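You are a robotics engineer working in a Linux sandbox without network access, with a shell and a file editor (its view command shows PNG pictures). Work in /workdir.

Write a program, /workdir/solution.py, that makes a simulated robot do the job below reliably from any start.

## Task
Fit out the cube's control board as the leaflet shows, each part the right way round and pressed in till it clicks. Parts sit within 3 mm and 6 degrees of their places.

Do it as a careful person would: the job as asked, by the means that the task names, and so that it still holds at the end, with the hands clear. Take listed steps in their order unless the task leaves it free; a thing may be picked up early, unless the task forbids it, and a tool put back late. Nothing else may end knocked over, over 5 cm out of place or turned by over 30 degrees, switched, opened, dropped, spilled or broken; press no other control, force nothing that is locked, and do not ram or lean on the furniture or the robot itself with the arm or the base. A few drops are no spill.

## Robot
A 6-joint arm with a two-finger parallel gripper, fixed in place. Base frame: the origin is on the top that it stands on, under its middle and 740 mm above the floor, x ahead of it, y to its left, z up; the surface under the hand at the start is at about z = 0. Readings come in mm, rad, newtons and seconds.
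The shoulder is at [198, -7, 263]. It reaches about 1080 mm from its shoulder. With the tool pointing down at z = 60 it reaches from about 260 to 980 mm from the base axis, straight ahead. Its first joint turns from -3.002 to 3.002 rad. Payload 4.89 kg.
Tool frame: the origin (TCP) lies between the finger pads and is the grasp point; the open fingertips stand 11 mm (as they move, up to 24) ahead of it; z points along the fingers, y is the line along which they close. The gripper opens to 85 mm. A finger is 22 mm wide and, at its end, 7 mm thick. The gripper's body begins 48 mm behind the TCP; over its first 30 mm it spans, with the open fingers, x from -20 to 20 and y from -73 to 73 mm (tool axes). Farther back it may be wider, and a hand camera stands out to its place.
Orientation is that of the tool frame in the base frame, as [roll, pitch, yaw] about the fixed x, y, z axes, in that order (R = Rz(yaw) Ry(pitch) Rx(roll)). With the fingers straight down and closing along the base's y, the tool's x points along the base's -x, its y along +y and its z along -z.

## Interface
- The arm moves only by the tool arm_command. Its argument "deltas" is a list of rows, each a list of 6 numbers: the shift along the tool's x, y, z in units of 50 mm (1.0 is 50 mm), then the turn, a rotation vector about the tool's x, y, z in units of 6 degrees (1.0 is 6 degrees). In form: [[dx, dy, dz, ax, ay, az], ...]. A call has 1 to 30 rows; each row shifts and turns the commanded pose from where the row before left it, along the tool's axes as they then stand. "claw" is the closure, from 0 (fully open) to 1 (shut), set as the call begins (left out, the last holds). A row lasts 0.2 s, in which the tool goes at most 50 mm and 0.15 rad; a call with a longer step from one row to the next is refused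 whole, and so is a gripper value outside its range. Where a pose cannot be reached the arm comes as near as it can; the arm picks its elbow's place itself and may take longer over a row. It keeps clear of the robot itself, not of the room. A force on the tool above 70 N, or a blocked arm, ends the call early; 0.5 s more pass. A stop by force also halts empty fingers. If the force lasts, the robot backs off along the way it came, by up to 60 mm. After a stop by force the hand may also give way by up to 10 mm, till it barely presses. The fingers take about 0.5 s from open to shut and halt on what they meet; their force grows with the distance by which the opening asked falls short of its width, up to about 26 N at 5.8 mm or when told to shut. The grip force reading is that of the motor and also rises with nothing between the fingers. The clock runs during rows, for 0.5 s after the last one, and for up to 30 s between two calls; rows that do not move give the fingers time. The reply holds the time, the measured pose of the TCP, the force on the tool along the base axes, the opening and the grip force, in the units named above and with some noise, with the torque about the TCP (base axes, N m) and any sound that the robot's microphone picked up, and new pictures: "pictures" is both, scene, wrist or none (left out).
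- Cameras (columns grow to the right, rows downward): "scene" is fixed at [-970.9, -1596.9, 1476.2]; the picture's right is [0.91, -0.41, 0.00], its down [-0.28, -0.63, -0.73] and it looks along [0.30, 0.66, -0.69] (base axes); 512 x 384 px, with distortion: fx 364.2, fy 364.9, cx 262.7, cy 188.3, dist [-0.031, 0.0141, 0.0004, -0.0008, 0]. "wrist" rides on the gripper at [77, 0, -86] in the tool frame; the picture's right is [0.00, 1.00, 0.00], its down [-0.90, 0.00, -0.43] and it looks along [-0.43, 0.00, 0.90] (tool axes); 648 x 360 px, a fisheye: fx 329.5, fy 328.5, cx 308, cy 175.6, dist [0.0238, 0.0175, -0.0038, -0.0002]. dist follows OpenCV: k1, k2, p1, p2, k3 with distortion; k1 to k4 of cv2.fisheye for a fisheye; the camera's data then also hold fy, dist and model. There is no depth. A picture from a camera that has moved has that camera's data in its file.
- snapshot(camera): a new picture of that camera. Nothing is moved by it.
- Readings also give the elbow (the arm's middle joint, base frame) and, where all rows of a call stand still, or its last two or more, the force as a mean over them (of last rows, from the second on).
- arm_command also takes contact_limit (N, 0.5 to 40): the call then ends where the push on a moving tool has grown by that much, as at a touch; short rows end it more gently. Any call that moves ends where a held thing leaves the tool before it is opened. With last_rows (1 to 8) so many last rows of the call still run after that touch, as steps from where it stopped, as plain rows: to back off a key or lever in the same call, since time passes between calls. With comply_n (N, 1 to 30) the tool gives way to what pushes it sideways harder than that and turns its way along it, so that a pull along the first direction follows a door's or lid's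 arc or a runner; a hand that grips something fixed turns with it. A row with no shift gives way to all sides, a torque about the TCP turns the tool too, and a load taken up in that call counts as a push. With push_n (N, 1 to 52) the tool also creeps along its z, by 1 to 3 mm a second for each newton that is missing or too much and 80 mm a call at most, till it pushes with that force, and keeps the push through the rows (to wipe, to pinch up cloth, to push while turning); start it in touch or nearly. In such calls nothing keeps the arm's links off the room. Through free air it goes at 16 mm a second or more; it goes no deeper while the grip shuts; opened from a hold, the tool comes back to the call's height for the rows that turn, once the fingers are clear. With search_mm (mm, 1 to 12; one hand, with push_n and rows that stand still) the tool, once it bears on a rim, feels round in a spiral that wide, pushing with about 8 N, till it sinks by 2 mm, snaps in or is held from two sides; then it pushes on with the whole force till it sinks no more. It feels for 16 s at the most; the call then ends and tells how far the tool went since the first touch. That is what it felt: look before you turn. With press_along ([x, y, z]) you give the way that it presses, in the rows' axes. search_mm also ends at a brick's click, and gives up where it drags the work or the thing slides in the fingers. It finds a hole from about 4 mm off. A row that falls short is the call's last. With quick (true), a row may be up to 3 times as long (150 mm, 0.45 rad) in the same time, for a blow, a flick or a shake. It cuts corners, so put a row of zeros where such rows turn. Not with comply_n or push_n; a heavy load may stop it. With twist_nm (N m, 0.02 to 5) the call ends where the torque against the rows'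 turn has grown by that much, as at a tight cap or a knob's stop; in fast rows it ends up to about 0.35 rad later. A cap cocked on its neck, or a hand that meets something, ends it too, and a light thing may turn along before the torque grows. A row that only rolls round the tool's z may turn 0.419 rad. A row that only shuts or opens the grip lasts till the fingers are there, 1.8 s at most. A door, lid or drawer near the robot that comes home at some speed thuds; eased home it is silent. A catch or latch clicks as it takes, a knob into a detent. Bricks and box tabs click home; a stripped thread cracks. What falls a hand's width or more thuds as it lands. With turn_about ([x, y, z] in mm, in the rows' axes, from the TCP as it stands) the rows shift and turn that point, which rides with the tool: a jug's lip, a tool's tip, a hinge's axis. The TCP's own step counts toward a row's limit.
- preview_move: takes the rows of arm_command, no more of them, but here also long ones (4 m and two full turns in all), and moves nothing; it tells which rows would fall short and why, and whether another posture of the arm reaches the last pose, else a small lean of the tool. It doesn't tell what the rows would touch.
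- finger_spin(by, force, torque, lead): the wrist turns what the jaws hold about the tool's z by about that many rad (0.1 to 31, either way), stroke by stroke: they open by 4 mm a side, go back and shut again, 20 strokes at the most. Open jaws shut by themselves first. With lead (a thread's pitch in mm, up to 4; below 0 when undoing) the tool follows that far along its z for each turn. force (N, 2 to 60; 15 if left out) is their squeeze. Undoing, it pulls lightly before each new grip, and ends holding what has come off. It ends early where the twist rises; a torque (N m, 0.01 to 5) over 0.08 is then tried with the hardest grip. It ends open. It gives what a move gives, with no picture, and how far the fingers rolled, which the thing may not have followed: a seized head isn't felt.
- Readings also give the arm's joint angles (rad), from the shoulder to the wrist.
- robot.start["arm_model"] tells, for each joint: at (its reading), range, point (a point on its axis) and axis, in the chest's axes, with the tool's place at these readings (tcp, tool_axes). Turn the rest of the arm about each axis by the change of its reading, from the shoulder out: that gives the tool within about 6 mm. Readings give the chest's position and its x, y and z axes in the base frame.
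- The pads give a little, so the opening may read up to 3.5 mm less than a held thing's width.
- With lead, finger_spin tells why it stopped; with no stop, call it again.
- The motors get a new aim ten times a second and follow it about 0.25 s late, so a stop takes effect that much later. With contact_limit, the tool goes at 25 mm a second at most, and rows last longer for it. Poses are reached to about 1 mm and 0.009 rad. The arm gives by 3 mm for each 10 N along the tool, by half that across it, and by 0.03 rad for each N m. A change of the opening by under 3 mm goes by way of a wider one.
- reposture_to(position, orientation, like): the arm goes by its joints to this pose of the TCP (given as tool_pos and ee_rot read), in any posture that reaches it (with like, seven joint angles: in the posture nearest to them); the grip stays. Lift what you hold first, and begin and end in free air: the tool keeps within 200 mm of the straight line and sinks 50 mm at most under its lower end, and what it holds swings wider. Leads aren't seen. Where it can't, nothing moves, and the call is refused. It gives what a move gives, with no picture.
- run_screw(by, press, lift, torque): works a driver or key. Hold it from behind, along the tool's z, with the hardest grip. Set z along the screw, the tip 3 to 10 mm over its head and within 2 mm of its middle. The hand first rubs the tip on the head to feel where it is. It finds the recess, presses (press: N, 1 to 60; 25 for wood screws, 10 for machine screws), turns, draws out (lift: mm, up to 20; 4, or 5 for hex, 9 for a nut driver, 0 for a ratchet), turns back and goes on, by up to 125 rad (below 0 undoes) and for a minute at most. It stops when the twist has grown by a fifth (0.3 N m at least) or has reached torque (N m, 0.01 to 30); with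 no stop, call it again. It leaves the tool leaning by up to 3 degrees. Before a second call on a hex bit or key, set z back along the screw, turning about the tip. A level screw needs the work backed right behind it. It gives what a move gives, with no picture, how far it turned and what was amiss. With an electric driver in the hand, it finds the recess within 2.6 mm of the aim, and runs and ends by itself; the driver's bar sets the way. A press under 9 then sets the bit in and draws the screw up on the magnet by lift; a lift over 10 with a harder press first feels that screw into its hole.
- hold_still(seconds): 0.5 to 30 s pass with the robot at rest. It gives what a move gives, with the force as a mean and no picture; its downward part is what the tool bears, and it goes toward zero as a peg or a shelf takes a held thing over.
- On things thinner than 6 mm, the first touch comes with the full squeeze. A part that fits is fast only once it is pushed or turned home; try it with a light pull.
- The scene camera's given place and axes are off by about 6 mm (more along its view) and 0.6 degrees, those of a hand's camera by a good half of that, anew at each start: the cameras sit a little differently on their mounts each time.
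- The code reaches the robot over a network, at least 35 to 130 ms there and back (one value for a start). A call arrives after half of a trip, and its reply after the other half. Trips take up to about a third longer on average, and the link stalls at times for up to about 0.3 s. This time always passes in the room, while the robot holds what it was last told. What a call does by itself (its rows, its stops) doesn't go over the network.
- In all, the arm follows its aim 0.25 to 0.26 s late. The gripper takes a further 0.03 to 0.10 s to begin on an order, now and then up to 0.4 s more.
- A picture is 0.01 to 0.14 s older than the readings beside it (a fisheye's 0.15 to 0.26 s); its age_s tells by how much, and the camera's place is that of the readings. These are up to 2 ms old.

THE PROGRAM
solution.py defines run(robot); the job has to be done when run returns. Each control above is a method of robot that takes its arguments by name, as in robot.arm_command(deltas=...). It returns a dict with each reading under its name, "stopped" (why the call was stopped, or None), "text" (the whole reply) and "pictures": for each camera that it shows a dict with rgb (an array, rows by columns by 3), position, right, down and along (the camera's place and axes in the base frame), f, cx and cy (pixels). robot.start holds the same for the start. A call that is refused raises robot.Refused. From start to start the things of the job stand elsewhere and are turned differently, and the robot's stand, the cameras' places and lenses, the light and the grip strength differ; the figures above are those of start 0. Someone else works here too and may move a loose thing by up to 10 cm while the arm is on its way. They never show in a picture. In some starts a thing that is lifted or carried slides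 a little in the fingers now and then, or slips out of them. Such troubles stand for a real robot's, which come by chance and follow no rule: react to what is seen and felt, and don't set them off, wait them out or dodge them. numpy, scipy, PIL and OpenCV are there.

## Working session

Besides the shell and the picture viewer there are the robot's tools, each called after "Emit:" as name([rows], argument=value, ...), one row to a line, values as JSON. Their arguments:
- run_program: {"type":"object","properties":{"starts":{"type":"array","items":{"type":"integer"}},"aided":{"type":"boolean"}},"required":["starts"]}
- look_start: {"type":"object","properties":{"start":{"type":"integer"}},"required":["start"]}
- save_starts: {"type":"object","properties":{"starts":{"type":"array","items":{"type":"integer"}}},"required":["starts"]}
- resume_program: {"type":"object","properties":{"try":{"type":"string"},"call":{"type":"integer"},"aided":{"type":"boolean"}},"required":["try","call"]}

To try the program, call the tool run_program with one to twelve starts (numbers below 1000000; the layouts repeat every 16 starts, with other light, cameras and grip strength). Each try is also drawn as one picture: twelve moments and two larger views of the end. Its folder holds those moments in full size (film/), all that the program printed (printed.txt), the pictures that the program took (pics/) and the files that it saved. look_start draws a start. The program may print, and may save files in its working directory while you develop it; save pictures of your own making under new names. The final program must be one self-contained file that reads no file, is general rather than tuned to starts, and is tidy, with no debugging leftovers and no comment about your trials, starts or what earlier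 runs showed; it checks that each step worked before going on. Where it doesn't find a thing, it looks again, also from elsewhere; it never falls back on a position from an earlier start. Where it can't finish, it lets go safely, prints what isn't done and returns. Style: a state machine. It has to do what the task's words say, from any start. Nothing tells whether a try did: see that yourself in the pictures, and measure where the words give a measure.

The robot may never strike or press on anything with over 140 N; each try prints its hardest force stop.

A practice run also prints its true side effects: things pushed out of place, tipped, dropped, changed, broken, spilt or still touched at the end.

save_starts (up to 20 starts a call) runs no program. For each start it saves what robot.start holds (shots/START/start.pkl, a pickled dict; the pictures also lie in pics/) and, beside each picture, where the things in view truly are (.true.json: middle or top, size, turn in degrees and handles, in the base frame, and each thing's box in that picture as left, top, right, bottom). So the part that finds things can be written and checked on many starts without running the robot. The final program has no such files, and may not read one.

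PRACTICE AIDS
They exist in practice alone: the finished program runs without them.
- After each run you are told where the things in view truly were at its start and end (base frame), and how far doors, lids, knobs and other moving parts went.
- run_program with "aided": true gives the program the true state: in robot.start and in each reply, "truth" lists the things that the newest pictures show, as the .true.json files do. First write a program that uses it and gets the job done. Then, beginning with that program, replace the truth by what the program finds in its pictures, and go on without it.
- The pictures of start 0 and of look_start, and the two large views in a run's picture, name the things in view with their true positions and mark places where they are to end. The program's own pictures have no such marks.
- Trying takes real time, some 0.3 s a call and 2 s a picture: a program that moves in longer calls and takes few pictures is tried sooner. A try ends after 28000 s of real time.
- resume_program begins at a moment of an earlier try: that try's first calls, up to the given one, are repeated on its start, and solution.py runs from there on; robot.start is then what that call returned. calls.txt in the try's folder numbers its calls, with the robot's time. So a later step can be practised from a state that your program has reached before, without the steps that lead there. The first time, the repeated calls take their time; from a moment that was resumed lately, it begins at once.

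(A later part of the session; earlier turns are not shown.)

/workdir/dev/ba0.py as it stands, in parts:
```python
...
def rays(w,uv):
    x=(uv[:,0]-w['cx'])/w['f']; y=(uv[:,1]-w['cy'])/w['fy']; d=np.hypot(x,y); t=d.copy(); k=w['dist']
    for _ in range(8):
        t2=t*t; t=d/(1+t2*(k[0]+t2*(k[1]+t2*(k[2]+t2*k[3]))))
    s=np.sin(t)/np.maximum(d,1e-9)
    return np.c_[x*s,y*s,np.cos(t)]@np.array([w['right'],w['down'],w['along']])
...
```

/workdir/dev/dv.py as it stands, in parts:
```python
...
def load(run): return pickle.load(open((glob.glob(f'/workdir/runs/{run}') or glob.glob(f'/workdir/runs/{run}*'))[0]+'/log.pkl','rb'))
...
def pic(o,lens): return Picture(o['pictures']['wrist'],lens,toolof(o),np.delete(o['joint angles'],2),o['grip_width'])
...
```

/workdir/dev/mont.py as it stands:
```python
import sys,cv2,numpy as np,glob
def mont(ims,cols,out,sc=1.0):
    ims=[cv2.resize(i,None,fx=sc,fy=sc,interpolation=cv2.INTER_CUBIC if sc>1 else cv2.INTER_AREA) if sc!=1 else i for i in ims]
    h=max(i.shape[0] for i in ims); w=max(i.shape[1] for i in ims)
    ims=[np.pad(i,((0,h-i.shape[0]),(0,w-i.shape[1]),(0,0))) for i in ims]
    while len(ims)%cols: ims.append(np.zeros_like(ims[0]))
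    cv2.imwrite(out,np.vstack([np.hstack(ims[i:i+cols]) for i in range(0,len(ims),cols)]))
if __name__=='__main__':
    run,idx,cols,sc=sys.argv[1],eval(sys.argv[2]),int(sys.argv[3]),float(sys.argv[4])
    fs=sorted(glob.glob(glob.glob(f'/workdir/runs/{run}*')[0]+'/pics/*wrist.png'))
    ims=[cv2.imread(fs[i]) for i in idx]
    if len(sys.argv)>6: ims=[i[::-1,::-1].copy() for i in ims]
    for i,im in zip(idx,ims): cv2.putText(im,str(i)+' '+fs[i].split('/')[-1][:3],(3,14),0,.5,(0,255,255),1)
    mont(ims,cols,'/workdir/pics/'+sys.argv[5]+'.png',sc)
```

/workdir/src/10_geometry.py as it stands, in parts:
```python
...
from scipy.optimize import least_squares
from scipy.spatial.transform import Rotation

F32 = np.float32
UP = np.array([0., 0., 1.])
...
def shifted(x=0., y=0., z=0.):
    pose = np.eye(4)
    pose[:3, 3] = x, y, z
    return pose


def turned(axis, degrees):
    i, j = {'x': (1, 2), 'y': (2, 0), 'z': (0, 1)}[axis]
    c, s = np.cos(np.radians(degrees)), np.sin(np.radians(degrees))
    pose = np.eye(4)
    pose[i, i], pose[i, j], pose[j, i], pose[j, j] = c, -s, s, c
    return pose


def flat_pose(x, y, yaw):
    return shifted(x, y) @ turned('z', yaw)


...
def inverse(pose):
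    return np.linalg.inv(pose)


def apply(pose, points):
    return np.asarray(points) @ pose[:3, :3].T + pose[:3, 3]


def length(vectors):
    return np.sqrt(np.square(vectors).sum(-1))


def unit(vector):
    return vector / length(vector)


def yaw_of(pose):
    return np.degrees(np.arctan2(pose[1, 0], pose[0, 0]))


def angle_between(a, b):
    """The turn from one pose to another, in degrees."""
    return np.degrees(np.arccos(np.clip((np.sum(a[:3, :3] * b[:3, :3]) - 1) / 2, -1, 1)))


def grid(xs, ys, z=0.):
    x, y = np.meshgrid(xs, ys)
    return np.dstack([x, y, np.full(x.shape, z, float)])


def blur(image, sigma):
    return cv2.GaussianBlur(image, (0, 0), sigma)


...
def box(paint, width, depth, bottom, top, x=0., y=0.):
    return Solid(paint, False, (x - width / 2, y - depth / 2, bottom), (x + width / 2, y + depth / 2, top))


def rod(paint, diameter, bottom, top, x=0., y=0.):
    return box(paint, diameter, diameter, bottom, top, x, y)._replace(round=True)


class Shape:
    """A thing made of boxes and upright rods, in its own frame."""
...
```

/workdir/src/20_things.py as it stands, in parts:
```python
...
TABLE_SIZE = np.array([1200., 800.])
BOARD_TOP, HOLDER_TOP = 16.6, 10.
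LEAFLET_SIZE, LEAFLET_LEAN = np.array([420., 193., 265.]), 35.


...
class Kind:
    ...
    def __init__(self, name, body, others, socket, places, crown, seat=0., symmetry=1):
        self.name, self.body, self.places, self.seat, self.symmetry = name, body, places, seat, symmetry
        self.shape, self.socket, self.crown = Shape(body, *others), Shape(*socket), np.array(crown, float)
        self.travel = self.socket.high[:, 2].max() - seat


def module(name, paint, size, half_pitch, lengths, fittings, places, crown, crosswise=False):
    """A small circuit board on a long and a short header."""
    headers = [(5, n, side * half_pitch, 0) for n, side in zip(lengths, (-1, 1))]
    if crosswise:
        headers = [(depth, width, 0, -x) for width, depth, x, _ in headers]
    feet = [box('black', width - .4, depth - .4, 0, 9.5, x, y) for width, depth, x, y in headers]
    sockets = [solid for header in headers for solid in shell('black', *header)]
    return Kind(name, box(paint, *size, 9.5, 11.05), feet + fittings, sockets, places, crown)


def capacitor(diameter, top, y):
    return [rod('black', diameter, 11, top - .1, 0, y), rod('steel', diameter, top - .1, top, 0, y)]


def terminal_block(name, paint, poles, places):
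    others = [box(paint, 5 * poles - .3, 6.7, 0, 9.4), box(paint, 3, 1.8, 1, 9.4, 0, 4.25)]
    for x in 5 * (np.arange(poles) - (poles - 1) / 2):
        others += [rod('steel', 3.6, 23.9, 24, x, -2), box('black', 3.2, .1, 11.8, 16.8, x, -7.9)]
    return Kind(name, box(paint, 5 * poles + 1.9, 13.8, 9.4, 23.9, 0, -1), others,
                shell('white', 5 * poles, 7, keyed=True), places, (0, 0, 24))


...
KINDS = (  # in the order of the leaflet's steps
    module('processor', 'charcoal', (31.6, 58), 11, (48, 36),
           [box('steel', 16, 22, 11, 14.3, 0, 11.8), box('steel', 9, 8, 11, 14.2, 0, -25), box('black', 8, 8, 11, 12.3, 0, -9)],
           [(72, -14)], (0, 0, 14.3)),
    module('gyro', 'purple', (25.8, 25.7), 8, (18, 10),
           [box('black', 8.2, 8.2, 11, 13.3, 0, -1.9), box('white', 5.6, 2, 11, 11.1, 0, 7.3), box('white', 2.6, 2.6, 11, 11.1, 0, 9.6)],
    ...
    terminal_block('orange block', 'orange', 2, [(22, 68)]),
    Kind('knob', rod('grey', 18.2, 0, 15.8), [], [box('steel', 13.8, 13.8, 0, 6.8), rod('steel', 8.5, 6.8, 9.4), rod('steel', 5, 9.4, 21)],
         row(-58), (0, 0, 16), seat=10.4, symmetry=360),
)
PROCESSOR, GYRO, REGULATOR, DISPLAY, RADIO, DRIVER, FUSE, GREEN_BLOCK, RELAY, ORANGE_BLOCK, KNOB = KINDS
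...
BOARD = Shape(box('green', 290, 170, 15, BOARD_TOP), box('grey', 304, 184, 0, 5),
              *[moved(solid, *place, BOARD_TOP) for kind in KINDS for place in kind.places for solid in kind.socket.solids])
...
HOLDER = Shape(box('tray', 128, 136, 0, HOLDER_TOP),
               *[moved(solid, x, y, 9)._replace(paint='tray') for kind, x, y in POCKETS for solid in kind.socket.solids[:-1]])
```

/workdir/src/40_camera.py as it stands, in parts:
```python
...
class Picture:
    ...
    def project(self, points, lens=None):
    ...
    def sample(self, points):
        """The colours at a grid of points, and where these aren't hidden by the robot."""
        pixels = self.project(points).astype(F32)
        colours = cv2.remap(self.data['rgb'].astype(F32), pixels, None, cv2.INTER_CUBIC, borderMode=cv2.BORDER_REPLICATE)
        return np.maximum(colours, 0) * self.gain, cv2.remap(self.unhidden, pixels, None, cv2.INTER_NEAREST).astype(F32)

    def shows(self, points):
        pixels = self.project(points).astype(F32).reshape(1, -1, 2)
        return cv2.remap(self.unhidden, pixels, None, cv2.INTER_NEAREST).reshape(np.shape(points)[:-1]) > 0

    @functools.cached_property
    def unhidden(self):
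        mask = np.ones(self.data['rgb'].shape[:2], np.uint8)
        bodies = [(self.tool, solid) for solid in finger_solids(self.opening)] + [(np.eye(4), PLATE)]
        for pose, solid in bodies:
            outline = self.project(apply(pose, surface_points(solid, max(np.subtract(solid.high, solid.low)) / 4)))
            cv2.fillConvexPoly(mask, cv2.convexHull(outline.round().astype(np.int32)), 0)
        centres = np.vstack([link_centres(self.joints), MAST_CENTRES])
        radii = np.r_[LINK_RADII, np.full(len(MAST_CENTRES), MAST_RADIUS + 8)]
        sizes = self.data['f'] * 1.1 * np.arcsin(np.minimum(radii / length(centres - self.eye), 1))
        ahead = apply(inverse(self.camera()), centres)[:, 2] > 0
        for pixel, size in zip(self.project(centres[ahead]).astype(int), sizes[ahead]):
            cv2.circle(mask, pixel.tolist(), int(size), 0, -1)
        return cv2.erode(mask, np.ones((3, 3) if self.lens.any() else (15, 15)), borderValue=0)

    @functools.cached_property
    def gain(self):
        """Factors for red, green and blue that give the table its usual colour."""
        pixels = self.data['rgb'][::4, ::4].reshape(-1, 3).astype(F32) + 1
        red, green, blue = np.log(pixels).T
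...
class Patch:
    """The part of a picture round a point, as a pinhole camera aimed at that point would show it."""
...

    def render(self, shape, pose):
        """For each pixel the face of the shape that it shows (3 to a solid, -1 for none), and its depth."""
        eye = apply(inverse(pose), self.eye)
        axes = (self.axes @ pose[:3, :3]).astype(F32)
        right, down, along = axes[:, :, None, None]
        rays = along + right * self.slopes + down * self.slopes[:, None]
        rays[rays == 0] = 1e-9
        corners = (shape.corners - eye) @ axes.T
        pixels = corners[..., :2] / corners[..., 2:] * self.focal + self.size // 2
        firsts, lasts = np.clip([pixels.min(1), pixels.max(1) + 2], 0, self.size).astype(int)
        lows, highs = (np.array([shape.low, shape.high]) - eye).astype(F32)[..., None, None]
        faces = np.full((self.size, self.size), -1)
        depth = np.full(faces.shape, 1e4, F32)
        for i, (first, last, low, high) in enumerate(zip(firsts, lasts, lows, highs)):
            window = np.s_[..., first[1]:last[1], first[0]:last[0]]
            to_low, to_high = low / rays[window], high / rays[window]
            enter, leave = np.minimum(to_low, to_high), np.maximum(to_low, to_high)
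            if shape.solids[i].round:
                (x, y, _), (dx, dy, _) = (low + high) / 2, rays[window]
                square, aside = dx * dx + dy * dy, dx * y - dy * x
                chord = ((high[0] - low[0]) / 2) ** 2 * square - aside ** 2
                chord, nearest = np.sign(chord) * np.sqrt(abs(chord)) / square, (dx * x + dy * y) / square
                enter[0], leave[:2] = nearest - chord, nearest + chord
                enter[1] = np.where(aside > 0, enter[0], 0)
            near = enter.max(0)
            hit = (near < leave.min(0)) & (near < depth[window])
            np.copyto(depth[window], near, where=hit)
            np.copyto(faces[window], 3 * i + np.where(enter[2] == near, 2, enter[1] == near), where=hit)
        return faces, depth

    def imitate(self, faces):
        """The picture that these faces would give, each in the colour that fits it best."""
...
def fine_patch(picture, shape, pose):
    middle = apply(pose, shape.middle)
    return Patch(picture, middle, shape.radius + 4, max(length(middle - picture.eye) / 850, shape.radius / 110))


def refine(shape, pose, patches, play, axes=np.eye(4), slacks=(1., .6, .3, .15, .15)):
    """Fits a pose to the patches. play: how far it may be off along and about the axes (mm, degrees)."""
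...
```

```bash
cd /workdir
cd src; cat > 25_colours.py <<'E'


# ------------------------------------------------------------------------------------- colours

TABLE_COLOUR = np.array([110., 138., 158.])
PAINTS = {  # in deep shade, in half light, in full light and in glare
    'table': ((42, 53, 59), (75, 94, 106), (130, 161, 184), (170, 198, 220)),
    'tray': ((15, 15, 15), (50, 50, 50), (85, 85, 86), (110, 110, 112)),
    'black': ((0, 0, 0), (4, 4, 4), (50, 50, 50), (95, 95, 98)),
    'charcoal': ((0, 0, 0), (12, 12, 12), (75, 75, 75), (240, 240, 240)),
    'grey': ((45, 49, 50), (105, 107, 108), (170, 170, 171), (210, 210, 210)),
    'steel': ((55, 55, 52), (135, 134, 130), (330, 335, 345), (380, 385, 410)),
    'fins': ((60, 35, 33), (120, 106, 104), (220, 218, 218), (350, 355, 370)),
    'white': ((80, 80, 76), (165, 163, 155), (275, 275, 272), (350, 355, 370)),
    'green': ((8, 30, 14), (24, 68, 35), (62, 106, 71), (215, 230, 218)),
    'lime': ((18, 52, 27), (45, 104, 56), (82, 162, 95), (170, 220, 178)),
    'teal': ((12, 42, 48), (28, 84, 94), (64, 152, 166), (185, 225, 236)),
    'blue': ((15, 32, 70), (36, 62, 118), (84, 102, 146), (200, 208, 232)),
    'purple': ((42, 22, 62), (80, 48, 112), (110, 80, 142), (215, 205, 230)),
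    'red': ((55, 14, 12), (110, 33, 30), (148, 68, 66), (235, 205, 206)),
    'orange': ((60, 32, 12), (130, 72, 28), (226, 130, 64), (275, 215, 175)),
    'yellow': ((70, 60, 12), (145, 121, 26), (218, 181, 54), (275, 252, 190)),
}
SHADE_AXES = (np.arange(-1.3, 1.5, .025), np.arange(-1.8, 1.1, .025), np.arange(3, 6.1, .1))


def shade_of(colours):
    """Red against green, blue against green and brightness, all as logarithms."""
    red, green, blue = np.moveaxis(np.log(colours + 20), -1, 0)
    return red - green, blue - green, np.log(colours.mean(-1) + 20)


def shade_index(colours):
    return tuple(np.clip((value - axis[0]) / (axis[1] - axis[0]) + .5, 0, len(axis) - 1).astype(int)
                 for value, axis in zip(shade_of(colours), SHADE_AXES))


@functools.lru_cache(maxsize=None)
def likeness_table(paint):
    """How like this paint each shade is, from 0 to 1."""
    table = np.zeros([len(axis) for axis in SHADE_AXES], F32)
    for light in np.linspace(0, 3, 37):
        shade = shade_of(np.array([np.interp(light, range(4), channel) for channel in zip(*PAINTS[paint])]))
        hue_play = .055 + .12 * np.hypot(*shade[:2]) * (paint != 'table') + .06 * max(0, 4.8 - shade[2])
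        a, b, c = (np.exp(-.5 * abs((axis - value) / play) ** 3 / 1.5).astype(F32)
                   for axis, value, play in zip(SHADE_AXES, shade, (hue_play, hue_play, .15)))
        np.maximum(table, F32(np.interp(light, range(4), (.7, 1, 1, .55))) * a[:, None, None] * b[:, None] * c, out=table)
    return table


def likeness(colours, paint):
    return likeness_table(paint)[shade_index(colours)]
E
python - <<'E'
s=open('40_camera.py').read()
s=s.replace("""    def render(self, shape, pose):""","""    @functools.cached_property
    def shades(self):
        return shade_index(self.image)

    def like(self, paint):
        return likeness_table(paint)[self.shades]

    def on_level(self, row, column, z):
        ray = self.rays[row, column]
        return self.eye + ray * (z - self.eye[2]) / ray[2]

    def render(self, shape, pose):""").replace("""        for i, (first, last, low, high) in enumerate(zip(firsts, lasts, lows, highs)):
""","""        for i in np.flatnonzero((lasts > firsts).all(1) & (corners[..., 2] > 0).any(1)):
            first, last, low, high = firsts[i], lasts[i], lows[i], highs[i]
""").replace("pixels = corners[..., :2] / corners[..., 2:]","pixels = corners[..., :2] / np.maximum(corners[..., 2:], 1)").replace("(near < leave.min(0)) &","(0 < near) & (near < leave.min(0)) &")
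open('40_camera.py','w').write(s)
s=open('20_things.py').read()
s=s.replace("""        self.travel = self.socket.high[:, 2].max() - seat
""","""        self.travel = self.socket.high[:, 2].max() - seat

    def resting(self, tilt):
        \"\"\"The pose in which the part, tilted like this, rests on z = 0 with its middle over the origin.\"\"\"
        x, y, _ = apply(tilt, self.shape.middle)
        return shifted(-x, -y, -apply(tilt, self.shape.corners)[..., 2].min()) @ tilt

    @functools.cached_property
    def rests(self):
        \"\"\"The ways in which the part can lie: the faces of its hull that have its middle over them.\"\"\"
        points = self.shape.corners.reshape(-1, 3)
        weight = (self.shape.middle + self.shape.corners[0].mean(0)) / 2
        rests = []
        for *normal, offset in sorted(ConvexHull(points).equations.tolist(), key=lambda plane: -np.dot(plane, (*weight, 1))):
            tilt = turned('x', np.degrees(np.arccos(-normal[2]))) @ turned('z', np.degrees(np.arctan2(-normal[0], 1e-9 - normal[1])))
            face = cv2.convexHull(apply(tilt, points[points @ normal + offset > -.15])[:, :2].astype(F32))
            known = any((rest @ turn)[2, :3] @ normal < -.985 for rest in rests for turn in self.turns)
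            if not known and cv2.pointPolygonTest(face, apply(tilt, weight)[:2].tolist(), True) > 1:
                rests.append(self.resting(tilt))
        return rests
""").replace("self.name, self.body, self.places, self.seat, self.symmetry = name, body, places, seat, symmetry","self.name, self.body, self.places, self.seat = name, body, places, seat\n        self.turns = [turned('z', 360 * i / symmetry) for i in range(symmetry)]").replace("symmetry=360","symmetry=12").replace("rod('grey', 18.2, 0, 15.8), [],","rod('grey', 18.2, .01, 15.8), [rod('black', 6.5, 0, .01)],\n        ").replace("box('black', 3.2, .1, 11.8, 16.8, x, -7.9)","box('black', 3.2, .01, 11.8, 16.8, x, -7.9)").replace("rod('steel', 3.6, 23.9, 24, x, -2)","rod('steel', 3.6, 23.9, 23.91, x, -2)").replace("LEAFLET_SIZE, LEAFLET_LEAN = np.array([420., 193., 265.]), 35.\n","")
s+='''LEAFLET = Shape(box('white', 420, 160, 0, 325, 0, 80))  # the panel and the space under it, from its front edge
LEAFLET_LEAN = turned('x', -35)
'''
open('20_things.py','w').write(s)
s=open('10_geometry.py').read()
s=s.replace("from scipy.spatial.transform","from scipy.spatial import ConvexHull\nfrom scipy.spatial.transform")
open('10_geometry.py','w').write(s)
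E
cat > 50_finding.py <<'E'


# ------------------------------------------------------------------------------ finding things

Place = namedtuple('Place', 'kind x y')
PLACES = [Place(kind, *place) for kind in KINDS for place in kind.places]


class Part:
    """A loose part; doubt is how far its pose may be off."""

    def __init__(self, kind, pose, doubt):
        self.kind, self.pose, self.doubt = kind, pose, doubt

    @property
    def middle(self):
        return apply(self.pose, self.kind.shape.middle)


class Scene:
    """What is known about where things are."""

    def __init__(self):
        self.table = self.board = self.holder = self.leaflet = None
        self.loose, self.filled = [], set()

    def socket_pose(self, place, board=None):
        return (self.board if board is None else board) @ shifted(place.x, place.y, BOARD_TOP)

    def seated_pose(self, place):
        return self.socket_pose(place) @ shifted(z=place.kind.seat)

    def things(self, without=None):
        """Shape, pose and doubt of everything on the table."""
        things = [(BOARD, self.board, 0), (HOLDER, self.holder, .3), (LEAFLET, self.leaflet, 4)]
        things += [(part.kind.shape, part.pose, part.doubt) for part in self.loose if part is not without]
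        things += [(place.kind.shape, self.seated_pose(place), .3) for place in self.filled if place is not without]
        return [thing for thing in things if thing[1] is not None]

    def on_table(self, points, margin=0.):
        return (abs(apply(inverse(self.table), points)[..., :2]) < TABLE_SIZE / 2 - margin).all(-1)

    def levels(self, point):
        """The heights of the surfaces that a part near this point may rest on."""
        levels, covered = [], False
        for pose, shape, tops in ((self.holder, HOLDER, [HOLDER_TOP]), (self.board, BOARD, [BOARD_TOP, BOARD_TOP + 8])):
            outside = np.inf if pose is None else (abs(apply(inverse(pose), point)[:2]) - shape.high[0, :2]).max()
            levels += tops * int(outside < 8)
            covered |= outside < -12
        return levels if covered else [0.] + levels

    def explained(self, patch, without=None):
        """How well each pixel of a patch fits the table or one of the known things."""
        result = patch.like('table')
        for shape, pose, doubt in self.things(without):
            offset = patch.axes @ (apply(pose, shape.middle) - patch.eye)
            if length(offset[:2]) > 1.42 * (patch.slopes[-1] * offset[2] + shape.radius):
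                continue
            solids = patch.render(shape, pose)[0] // 3
            spread = np.ones((int(2 * (doubt + 1) / patch.step + 2 * patch.softness) | 1,) * 2)
            if shape not in (BOARD, HOLDER):
                result = np.maximum(result, cv2.dilate((solids >= 0).astype(F32), spread) * F32(.7))
                continue
            for paint in {solid.paint for solid in shape.solids}:
                painted = np.array([solid.paint == paint for solid in shape.solids] + [False], F32)
                result = np.maximum(result, cv2.dilate(painted[solids], spread) * patch.like(paint))
        return result


def best_placement(evidence, points, rectangles, yaws):
    """Where a pattern of rectangles (value, width, depth, x, y) best fits a map, and how well (1 at most)."""
    step = points[0, 1, 0] - points[0, 0, 0]
    reach = int(max(np.hypot(abs(x) + w / 2, abs(y) + d / 2) for _, w, d, x, y in rectangles) / step) + 1
    along = np.arange(-reach, reach + 1) * step
    pattern = np.zeros((len(along),) * 2, F32)
    for value, width, depth, x, y in rectangles:
        cover = np.outer(*(np.clip((size / 2 - abs(along - at)) / step + .5, 0, 1) for size, at in ((depth, y), (width, x))))
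        pattern += cover * (value - pattern)
    best = (-1, None)
    for yaw in yaws:
        kernel = cv2.warpAffine(pattern, cv2.getRotationMatrix2D((reach, reach), -float(yaw), 1), pattern.shape)
        _, score, _, (column, row) = cv2.minMaxLoc(cv2.filter2D(evidence.astype(F32), -1, kernel, borderType=cv2.BORDER_CONSTANT))
        if score > best[0]:
            best = (score, flat_pose(*points[row, column, :2], yaw))
    return best[1], best[0] / abs(pattern).sum()


def square(middle, reach, step, z):
    return grid(*(np.arange(-reach, reach + 1, step) + at for at in middle[:2]), z)


def find_table(data):
    """The table's pose in a picture of the fixed camera, with its y axis toward the wall."""
    points = square((0, 0), 1600, 10, 0)
    seen = (points - data['position']) @ np.c_[data['right'], data['down'], data['along']]
    slopes = seen[..., :2] / np.maximum(seen[..., 2:], 1)
    stretch = np.polyval([data['dist'][1], data['dist'][0], 1], length(slopes) ** 2)[..., None]
    pixels = slopes * stretch * (data['f'], data['fy']) + (data['cx'], data['cy'])
    colours = cv2.remap(blur(data['rgb'], .8), pixels.astype(F32), None, cv2.INTER_LINEAR) + 3.
    blueness = np.log(colours[..., 2] / colours[..., 0])
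    blue = np.clip((blueness - .04) / .14, 0, 1) * (blueness < 1.1) * (colours[..., 1] > colours[..., 0])
    pose, score = best_placement(blue, points, [(-1, *TABLE_SIZE + 120, 0, 0), (1, *TABLE_SIZE, 0, 0)], range(180))
    if score > .3:
        return pose @ turned('z', 0 if pose[:3, 1] @ pose[:3, 3] > 0 else 180)


BOARD_PATTERN = [(-1, 330, 210, 0, 0), (1, 290, 170, 0, 0)] + [
    (-2, *(high - low)[:2] + 1, *(high + low)[:2] / 2) for low, high in zip(BOARD.low[2:], BOARD.high[2:])]


def find_board(picture, near=None):
    """The board's rough pose in one picture, by its green and the pattern of its sockets, and how well it fits."""
    def search(points, yaws):
        colours, valid = picture.sample(points)
        red, blue, _ = shade_of(colours)
        return best_placement((2 * np.clip(-np.maximum(red, blue) / .1, 0, 1) - 1) * valid, points, BOARD_PATTERN, yaws)

    if near is None:
        near = search(square(picture.eye, 600, 4, BOARD_TOP + 3), range(0, 360, 3))[0]
    return search(square(near[:3, 3], 230, 1.5, BOARD_TOP + 3), yaw_of(near) + np.arange(-3, 3.1, .5))


def table_map(scene, pictures, z, paint):
    """A map of the table at height z: -1 where a picture shows bare table, else how like the paint it looks."""
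    points = square(scene.table[:3, 3], 730, 3, z)
    bare, painted, looks = np.zeros((3, *points.shape[:2]), F32)
    for picture in pictures:
        colours, valid = picture.sample(points)
        valid *= length(points - picture.eye) < 2 * picture.eye[2]
        bare = np.maximum(bare, likeness(colours, 'table') * valid)
        painted += likeness(colours, paint) * valid
        looks += valid
    return np.where(bare > .5, -1, painted / np.maximum(looks, 1)) * scene.on_table(points, 15), points


def find_leaflet(scene, pictures):
    evidence, points = table_map(scene, pictures, 0, 'white')
    pattern = [(-1, 470, 125, 0, 37.5), (.4, 420, 180, 0, 90), (1.5, 420, 40, 0, 20)]
    pose, score = best_placement(evidence, points, pattern, yaw_of(scene.table) + np.arange(-40, 40.1))
    if score > .3:
        return pose @ LEAFLET_LEAN


def find_holder(scene, pictures):
    evidence, points = table_map(scene, pictures, HOLDER_TOP, 'tray')
    pose, score = best_placement(evidence, points, [(-.7, 148, 156, 0, 0), (1, 128, 136, 0, 0)], range(0, 180, 3))
    if score > .3:
        return pose


def misfit(shape, pose, patches):
    """How much of the patches' texture the shape leaves unexplained."""
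    errors = [length(patch.image - patch.imitate(patch.render(shape, pose)[0])) for patch in patches]
    return sum((np.log1p((error / 12) ** 2) * patch.valid).sum() * patch.step ** 2 for error, patch in zip(errors, patches))


def fit_holder(rough, picture):
    """The holder's exact pose; its pockets tell which way round it is."""
    patches = [Patch(picture, apply(rough, HOLDER.middle), HOLDER.radius + 10, .6)]
    poses = [refine(HOLDER, rough @ turned('z', yaw), patches, (9, 9, 0, 0, 0, 5), slacks=(3, 3, 2, 2, 1, .5, .5))
             for yaw in range(0, 360, 90)]
    return min(poses, key=lambda pose: misfit(HOLDER, pose, patches))


def landmark(scene, place, board):
    """What stands at a place of the board: the part if it is in, else its socket."""
    pose = scene.socket_pose(place, board)
    return (place.kind.shape, pose @ shifted(z=place.kind.seat)) if place in scene.filled else (place.kind.socket, pose)


def sight_landmarks(scene, picture, board, slacks, most=19, hidden=None):
    """The nearest landmarks in view, as rows of (point on the board, pixel, how well it looks the part)."""
    rows, eye = [], picture.eye
    for shape, pose in sorted((landmark(scene, place, board) for place in PLACES), key=lambda mark: length(mark[1][:3, 3] - eye)):
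        line = apply(pose, shape.middle) - eye
        covered = hidden and length(unit(line) - unit(hidden.middle - eye)) < (
            hidden.kind.shape.radius / length(hidden.middle - eye) + .6 * shape.radius / length(line))
        if len(rows) == most or covered or unit(line)[2] > -.5 or picture.shows(apply(pose, shape.corners)).mean() < .9:
            continue
        patch, axes = fine_patch(picture, shape, pose), np.eye(4)
        axes[:3, :3] = patch.axes.T
        found = refine(shape, pose, [patch], (4, 4, 0, 0, 0, 0), axes, slacks)
        ground = np.maximum(patch.like('green') - .6, 0) / .4
        rows.append((*apply(inverse(board) @ pose, shape.middle), *picture.project(apply(found, shape.middle)),
                     Evidence(patch, np.maximum(ground, patch.like('table'))).judge(shape, found)[1]))
    return np.reshape(rows, (-1, 6))


LENS_PLAY = np.array([4, 4, 4, 1.5, 1.5, 1.5, .5, 1, 1, .15])


def solve_board(pictures, sightings, board, calibrate):
    """The board's pose (and the lens) that fit the sightings, and the share of them that agree."""
    def errors(values):
        lens = values[3:] if calibrate else None
        return np.vstack([picture.project(apply(flat_pose(*values[:3]), rows[:, :3]), lens) - rows[:, 3:5]
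                          for picture, rows in zip(pictures, sightings)])

    start = np.r_[board[:2, 3], yaw_of(board), pictures[0].lens if calibrate else []]
    values = least_squares(lambda v: np.r_[errors(v).ravel(), .5 * v[3:] / LENS_PLAY[:len(v) - 3]], start, loss='soft_l1', f_scale=.4).x
    agreeing = (length(errors(values)) < 1.8) & (np.vstack(sightings)[:, 5] > .25)
    return flat_pose(*values[:3]), values[3:], agreeing.sum() / max(len(agreeing), 3)


def fit_board(scene, pictures, calibrate):
    """The board's exact pose from close pictures, or None if they don't agree. May also set the lens."""
    rough = [find_board(picture, scene.board)[0] for picture in pictures]
    for slacks in ((2, 1.5, 1, .5, .2), (.5, .2, .15)):
        sightings = [sight_landmarks(scene, picture, board, slacks) for picture, board in zip(pictures, rough)]
        if sum(map(len, sightings)) < 4:
            return None
        board, lens, share = solve_board(pictures, sightings, rough[-1], calibrate)
        if share < .5 or (abs(lens) > 3 * LENS_PLAY[:len(lens)] + 2).any():
            return None
        if calibrate:
            pictures[0].lens[:] = lens
        rough = [board] * len(pictures)
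    return board if share > .8 else None


class Evidence:
    """For each paint, how much each pixel of a patch speaks for it rather than for what is known to be there."""

    def __init__(self, patch, ground):
        self.patch, self.ground, self.maps = patch, ground, {}

    def map(self, paint):
        if paint not in self.maps:
            self.maps[paint] = (self.patch.like(paint) - .8 * self.ground - .15) * self.patch.valid
        return self.maps[paint]

    def masks(self, shape, pose):
        solids = self.patch.render(shape, pose)[0] // 3
        return {paint: np.array([solid.paint == paint for solid in shape.solids] + [False], F32)[solids]
                for paint in {solid.paint for solid in shape.solids}}

    def judge(self, shape, pose):
        """The area (mm2) that the shape explains, and how well it fits, from below 0 to about 0.8."""
        masks = self.masks(shape, pose)
        inside = sum(masks.values())
        near, far = (cv2.dilate(inside, np.ones((int(3 * self.patch.softness + mm / self.patch.step) | 1,) * 2)) for mm in (1, 7))
        rim = (far - near) * self.patch.valid
        spill = (np.maximum(self.map(shape.solids[0].paint), 0) * rim).sum() / max(rim.sum(), 1)
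        total = sum((mask * self.map(paint)).sum() for paint, mask in masks.items())
        return total * self.patch.step ** 2, total / max((inside * (self.patch.valid + 1) / 2).sum(), 1) - spill

    def slide(self, shape, pose):
        """The best score that the shape gets when slid about on its level, and the pose that gets it."""
        masks = self.masks(shape, pose)
        left, top, width, height = cv2.boundingRect((sum(masks.values()) > 0).astype(np.uint8))
        scores = sum(cv2.matchTemplate(self.map(paint), mask[top:top + height, left:left + width], cv2.TM_CCORR)
                     for paint, mask in masks.items())
        _, score, _, (column, row) = cv2.minMaxLoc(scores)
        middle, centre = apply(pose, shape.middle), self.patch.size // 2
        pixel = np.clip((centre + row - top, centre + column - left), 0, self.patch.size - 1)
        return score, shifted(*self.patch.on_level(*pixel, middle[2]) - middle) @ pose


Match = namedtuple('Match', 'kind pose area quality')
ON_LEVEL, ANYHOW = (4, 4, 0, 0, 0, 10), (4, 4, 3, 12, 12, 12)


def same_pose(kind, a, b, distance, degrees):
    apart = length(apply(a, kind.shape.middle) - apply(b, kind.shape.middle))
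    if kind.body.round:
        return apart < distance and a[:3, 2] @ b[:3, 2] > np.cos(np.radians(degrees))
    return apart < distance and min(angle_between(a @ turn, b) for turn in kind.turns) < degrees


def guess_poses(scene, kind, picture, point, reach, count, without=None, fineness=18):
    """The best few different ways in which a part of this kind could lie near a point."""
    patch = Patch(picture, point, kind.shape.radius + reach, kind.shape.radius / fineness)
    evidence, trials = Evidence(patch, scene.explained(patch, without)), []
    for level, rest in itertools.product(scene.levels(point), kind.rests):
        x, y, _ = patch.on_level(patch.size // 2, patch.size // 2, level + apply(rest, kind.shape.middle)[2])
        yaws = np.arange(0, 360 / len(kind.turns) if abs(rest[2, 2]) > .99 else 360, 270 / fineness)
        trials += [evidence.slide(kind.shape, shifted(x, y, level) @ turned('z', yaw) @ rest) for yaw in yaws]
    poses = []
    for _, pose in sorted(trials, key=lambda trial: -trial[0]):
        if len(poses) < count and not any(same_pose(kind, pose, other, 5, 35) for other in poses):
            poses.append(pose)
    return poses


def best_match(scene, kind, pictures, poses, without=None, play=ON_LEVEL):
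    """Fits each of the poses to the pictures and returns the one that explains them best."""
    shape, middle = kind.shape, apply(poses[0], kind.shape.middle)
    patches = [Patch(picture, middle, shape.radius + 8, max(length(middle - picture.eye) / 750, shape.radius / 100))
               for picture in pictures]
    evidences = [Evidence(patch, scene.explained(patch, without)) for patch in patches]
    matches = []
    for pose in poses:
        pose = refine(shape, pose, patches, play)
        areas, qualities = zip(*(evidence.judge(shape, pose) for evidence in evidences))
        matches.append(Match(kind, pose, sum(areas), min(qualities)))
    return max(matches, key=lambda match: match.area - .3 * misfit(shape, match.pose, patches))


def spot_parts(scene, picture):
    """Adds to the scene the missing parts that a picture shows."""
    height = picture.eye[2]
    patch = Patch(picture, picture.eye * (1, 1, 0) + 10 * UP, 1.3 * height, height / 250)
    strange = ((scene.explained(patch) < .4) * patch.valid).astype(np.uint8)
    count, blobs = cv2.connectedComponents(cv2.morphologyEx(strange, cv2.MORPH_OPEN, np.ones((3, 3))))
    sizes = np.bincount(blobs.ravel()) * patch.step ** 2
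    strange = ((sizes > 90) & (sizes < 9000))[blobs] & (blobs > 0)
    matches = []
    for kind in KINDS:
        if not missing(scene, kind):
            continue
        width = kind.shape.radius / 2.2 / patch.step
        main = 'charcoal' if kind is DISPLAY else kind.body.paint
        density = blur(np.maximum(patch.like(kind.body.paint), patch.like(main)) * strange, width)
        peaks = np.argwhere((density == cv2.dilate(density, np.ones((int(3 * width) | 1,) * 2))) & (density > .17))
        for row, column in sorted(peaks, key=lambda peak: -density[tuple(peak)])[:missing(scene, kind) + 2]:
            point = patch.on_level(row, column, 10)
            if scene.on_table(point, -10):
                matches.append(best_match(scene, kind, [picture], guess_poses(scene, kind, picture, point, 12, 1, fineness=10)))
    return matches


def missing(scene, kind):
    return len(kind.places) - sum(thing.kind is kind for thing in [*scene.loose, *scene.filled])
E
cd ../dev; cat > t_survey.py <<'E'
from dv import *
TR=json.load(open('truth.json'))
print([(k.name,[(int(round(np.degrees(np.arccos(r[2,2])))),int(np.degrees(np.arctan2(r[2,0],r[2,1])))) for r in k.rests]) for k in KINDS])
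f=lambda T: None if T is None else np.r_[T[:2,3],yaw_of(T)].round().astype(int).tolist()
for s in range(16):
    L=load(f'00[78]_start{s}'); lens=np.zeros(10); sc=Scene(); t0=time.time()
    sc.table=find_table(L[0]['pictures']['scene']); P=[pic(o,lens) for o in L if 'wrist' in o['pictures']]
    B=[find_board(p) for p in P]; sc.board=max(B,key=lambda b:b[1])[0]
    sc.leaflet=find_leaflet(sc,P); sc.holder=find_holder(sc,P)
    tr={t['name']:flat_pose(*t['centre'][:2],t['yaw']) for t in TR[str(s)]}
    e=lambda T,n,o=np.eye(4): f(inverse(tr[n]@o)@T) if n in tr and T is not None else (T is not None)
    print(s,'board',e(sc.board,'board'),[round(float(b[1]),2)*(1 if angle_between(b[0],tr['board'])<5 and length(b[0][:3,3]-tr['board'][:3,3])<25 else -1) for b in B],'leaf',e(sc.leaflet,'leaflet',shifted(0,-96.5)),f(inverse(sc.table)@sc.leaflet),'hold',e(sc.holder,'holder'),round(time.time()-t0))
E
python t_survey.py
```

```text
[('processor', [(180, 0), (0, 0), (75, 89), (75, -89)]), ('gyro', [(180, 0), (0, 0), (48, -14), (48, -165), (67, 0), (67, -180), (75, -89), (75, 89)]), ('regulator', [(132, 89), (132, -89), (0, 0), (180, 0), (75, 89), (75, -89), (110, -180), (110, 0)]), ('display', [(180, 0), (0, 0), (72, 0), (72, -180)]), ('radio', [(180, 0), (0, 0), (75, 89), (75, -89)]), ('driver', [(0, 0), (118, 89), (118, -89), (180, 0), (75, 89), (75, -89), (155, -180), (138, 137), (138, -137), (111, 180), (67, 0), (67, -180), (104, 0)]), ('fuse', [(86, 0), (180, 0), (89, -89)]), ('green block', [(90, 180), (90, 0), (90, 89), (90, -89), (180, 0), (0, 0)]), ('relay', [(90, 0), (90, -180), (90, -89), (90, 89), (180, 0), (0, 0)]), ('orange block', [(90, 89), (90, -89), (90, 180), (90, 0), (180, 0), (0, 0)]), ('knob', [(180, 0), (0, 0), (90, 0)])]
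0 board [2, -4, 0] [0.76, 0.46, 0.59, 0.22, -0.14, 0.75, 0.5] leaf True [-107, 161, 1] hold [3, -2, 180] 6
1 board [-4, 3, 0] [-0.14, 0.49, 0.74, 0.47, 0.5, 0.7, 0.4] leaf [-3, 4, 0] [-23, 176, 0] hold [-8, 1, 92] 6
2 board [-1, 5, 1] [0.7, -0.21, 0.32, 0.22, 0.52, 0.52, 0.48] leaf True [-4, 202, 0] hold True 6
3 board [2, -3, 0] [0.52, 0.51, 0.59, 0.67, 0.44] leaf [-1, 0, -1] [-2, 163, 0] hold True 5
4 board [0, -8, 0] [0.72, 0.48, 0.66, 0.26, 0.35, 0.28, 0.29] leaf True [-1, 176, 0] hold True 6
5 board [3, 5, 1] [0.6, 0.44, 0.6, 0.51, 0.38, 0.34, 0.46] leaf True [22, 183, -1] hold True 6
6 board [-4, -1, 0] [0.83, 0.52, 0.67, 0.58, 0.41, 0.74, 0.41] leaf True [10, 191, 0] hold True 6
7 board [-3, -1, 0] [0.61, 0.54, 0.83, 0.38, 0.29, 0.77, 0.49] leaf True [-33, 191, 1] hold [-6, -1, -90] 6
8 board [4, 6, 1] [0.26, 0.26, 0.68, 0.61, 0.22, 0.83, 0.67] leaf True [-5, 187, 0] hold True 6
9 board [3, 6, 0] [0.75, 0.62, 0.78, 0.64, 0.27, 0.18, 0.32] leaf True [8, 206, -1] hold True 7
10 board [1, -1, 0] [-0.1, 0.68, 0.82, 0.68, 0.25, 0.58] leaf [-1, 0, 0] [-7, 212, -1] hold [-1, -1, 180] 6
11 board [0, -2, 0] [0.85, -0.33, 0.39, 0.34, 0.55, 0.5, 0.31] leaf True [23, 204, -1] hold True 6
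12 board [0, -2, 0] [0.46, 0.6, 0.73, 0.33, 0.27, 0.2, 0.36] leaf True [11, 204, 0] hold True 7
13 board [3, 1, 0] [0.75, 0.52, 0.67, 0.54, 0.34, 0.28, 0.42] leaf True [55, 146, 0] hold [-1, -1, 180] 7
14 board [1, -2, 0] [0.75, 0.48, 0.65, 0.3, 0.36, 0.7, 0.41] leaf True [1, 185, 1] hold True 7
15 board [-2, 2, 0] [-0.14, 0.52, 0.66, 0.59, 0.39, 0.7] leaf [1, 0, 0] [-17, 203, -1] hold True 6
```

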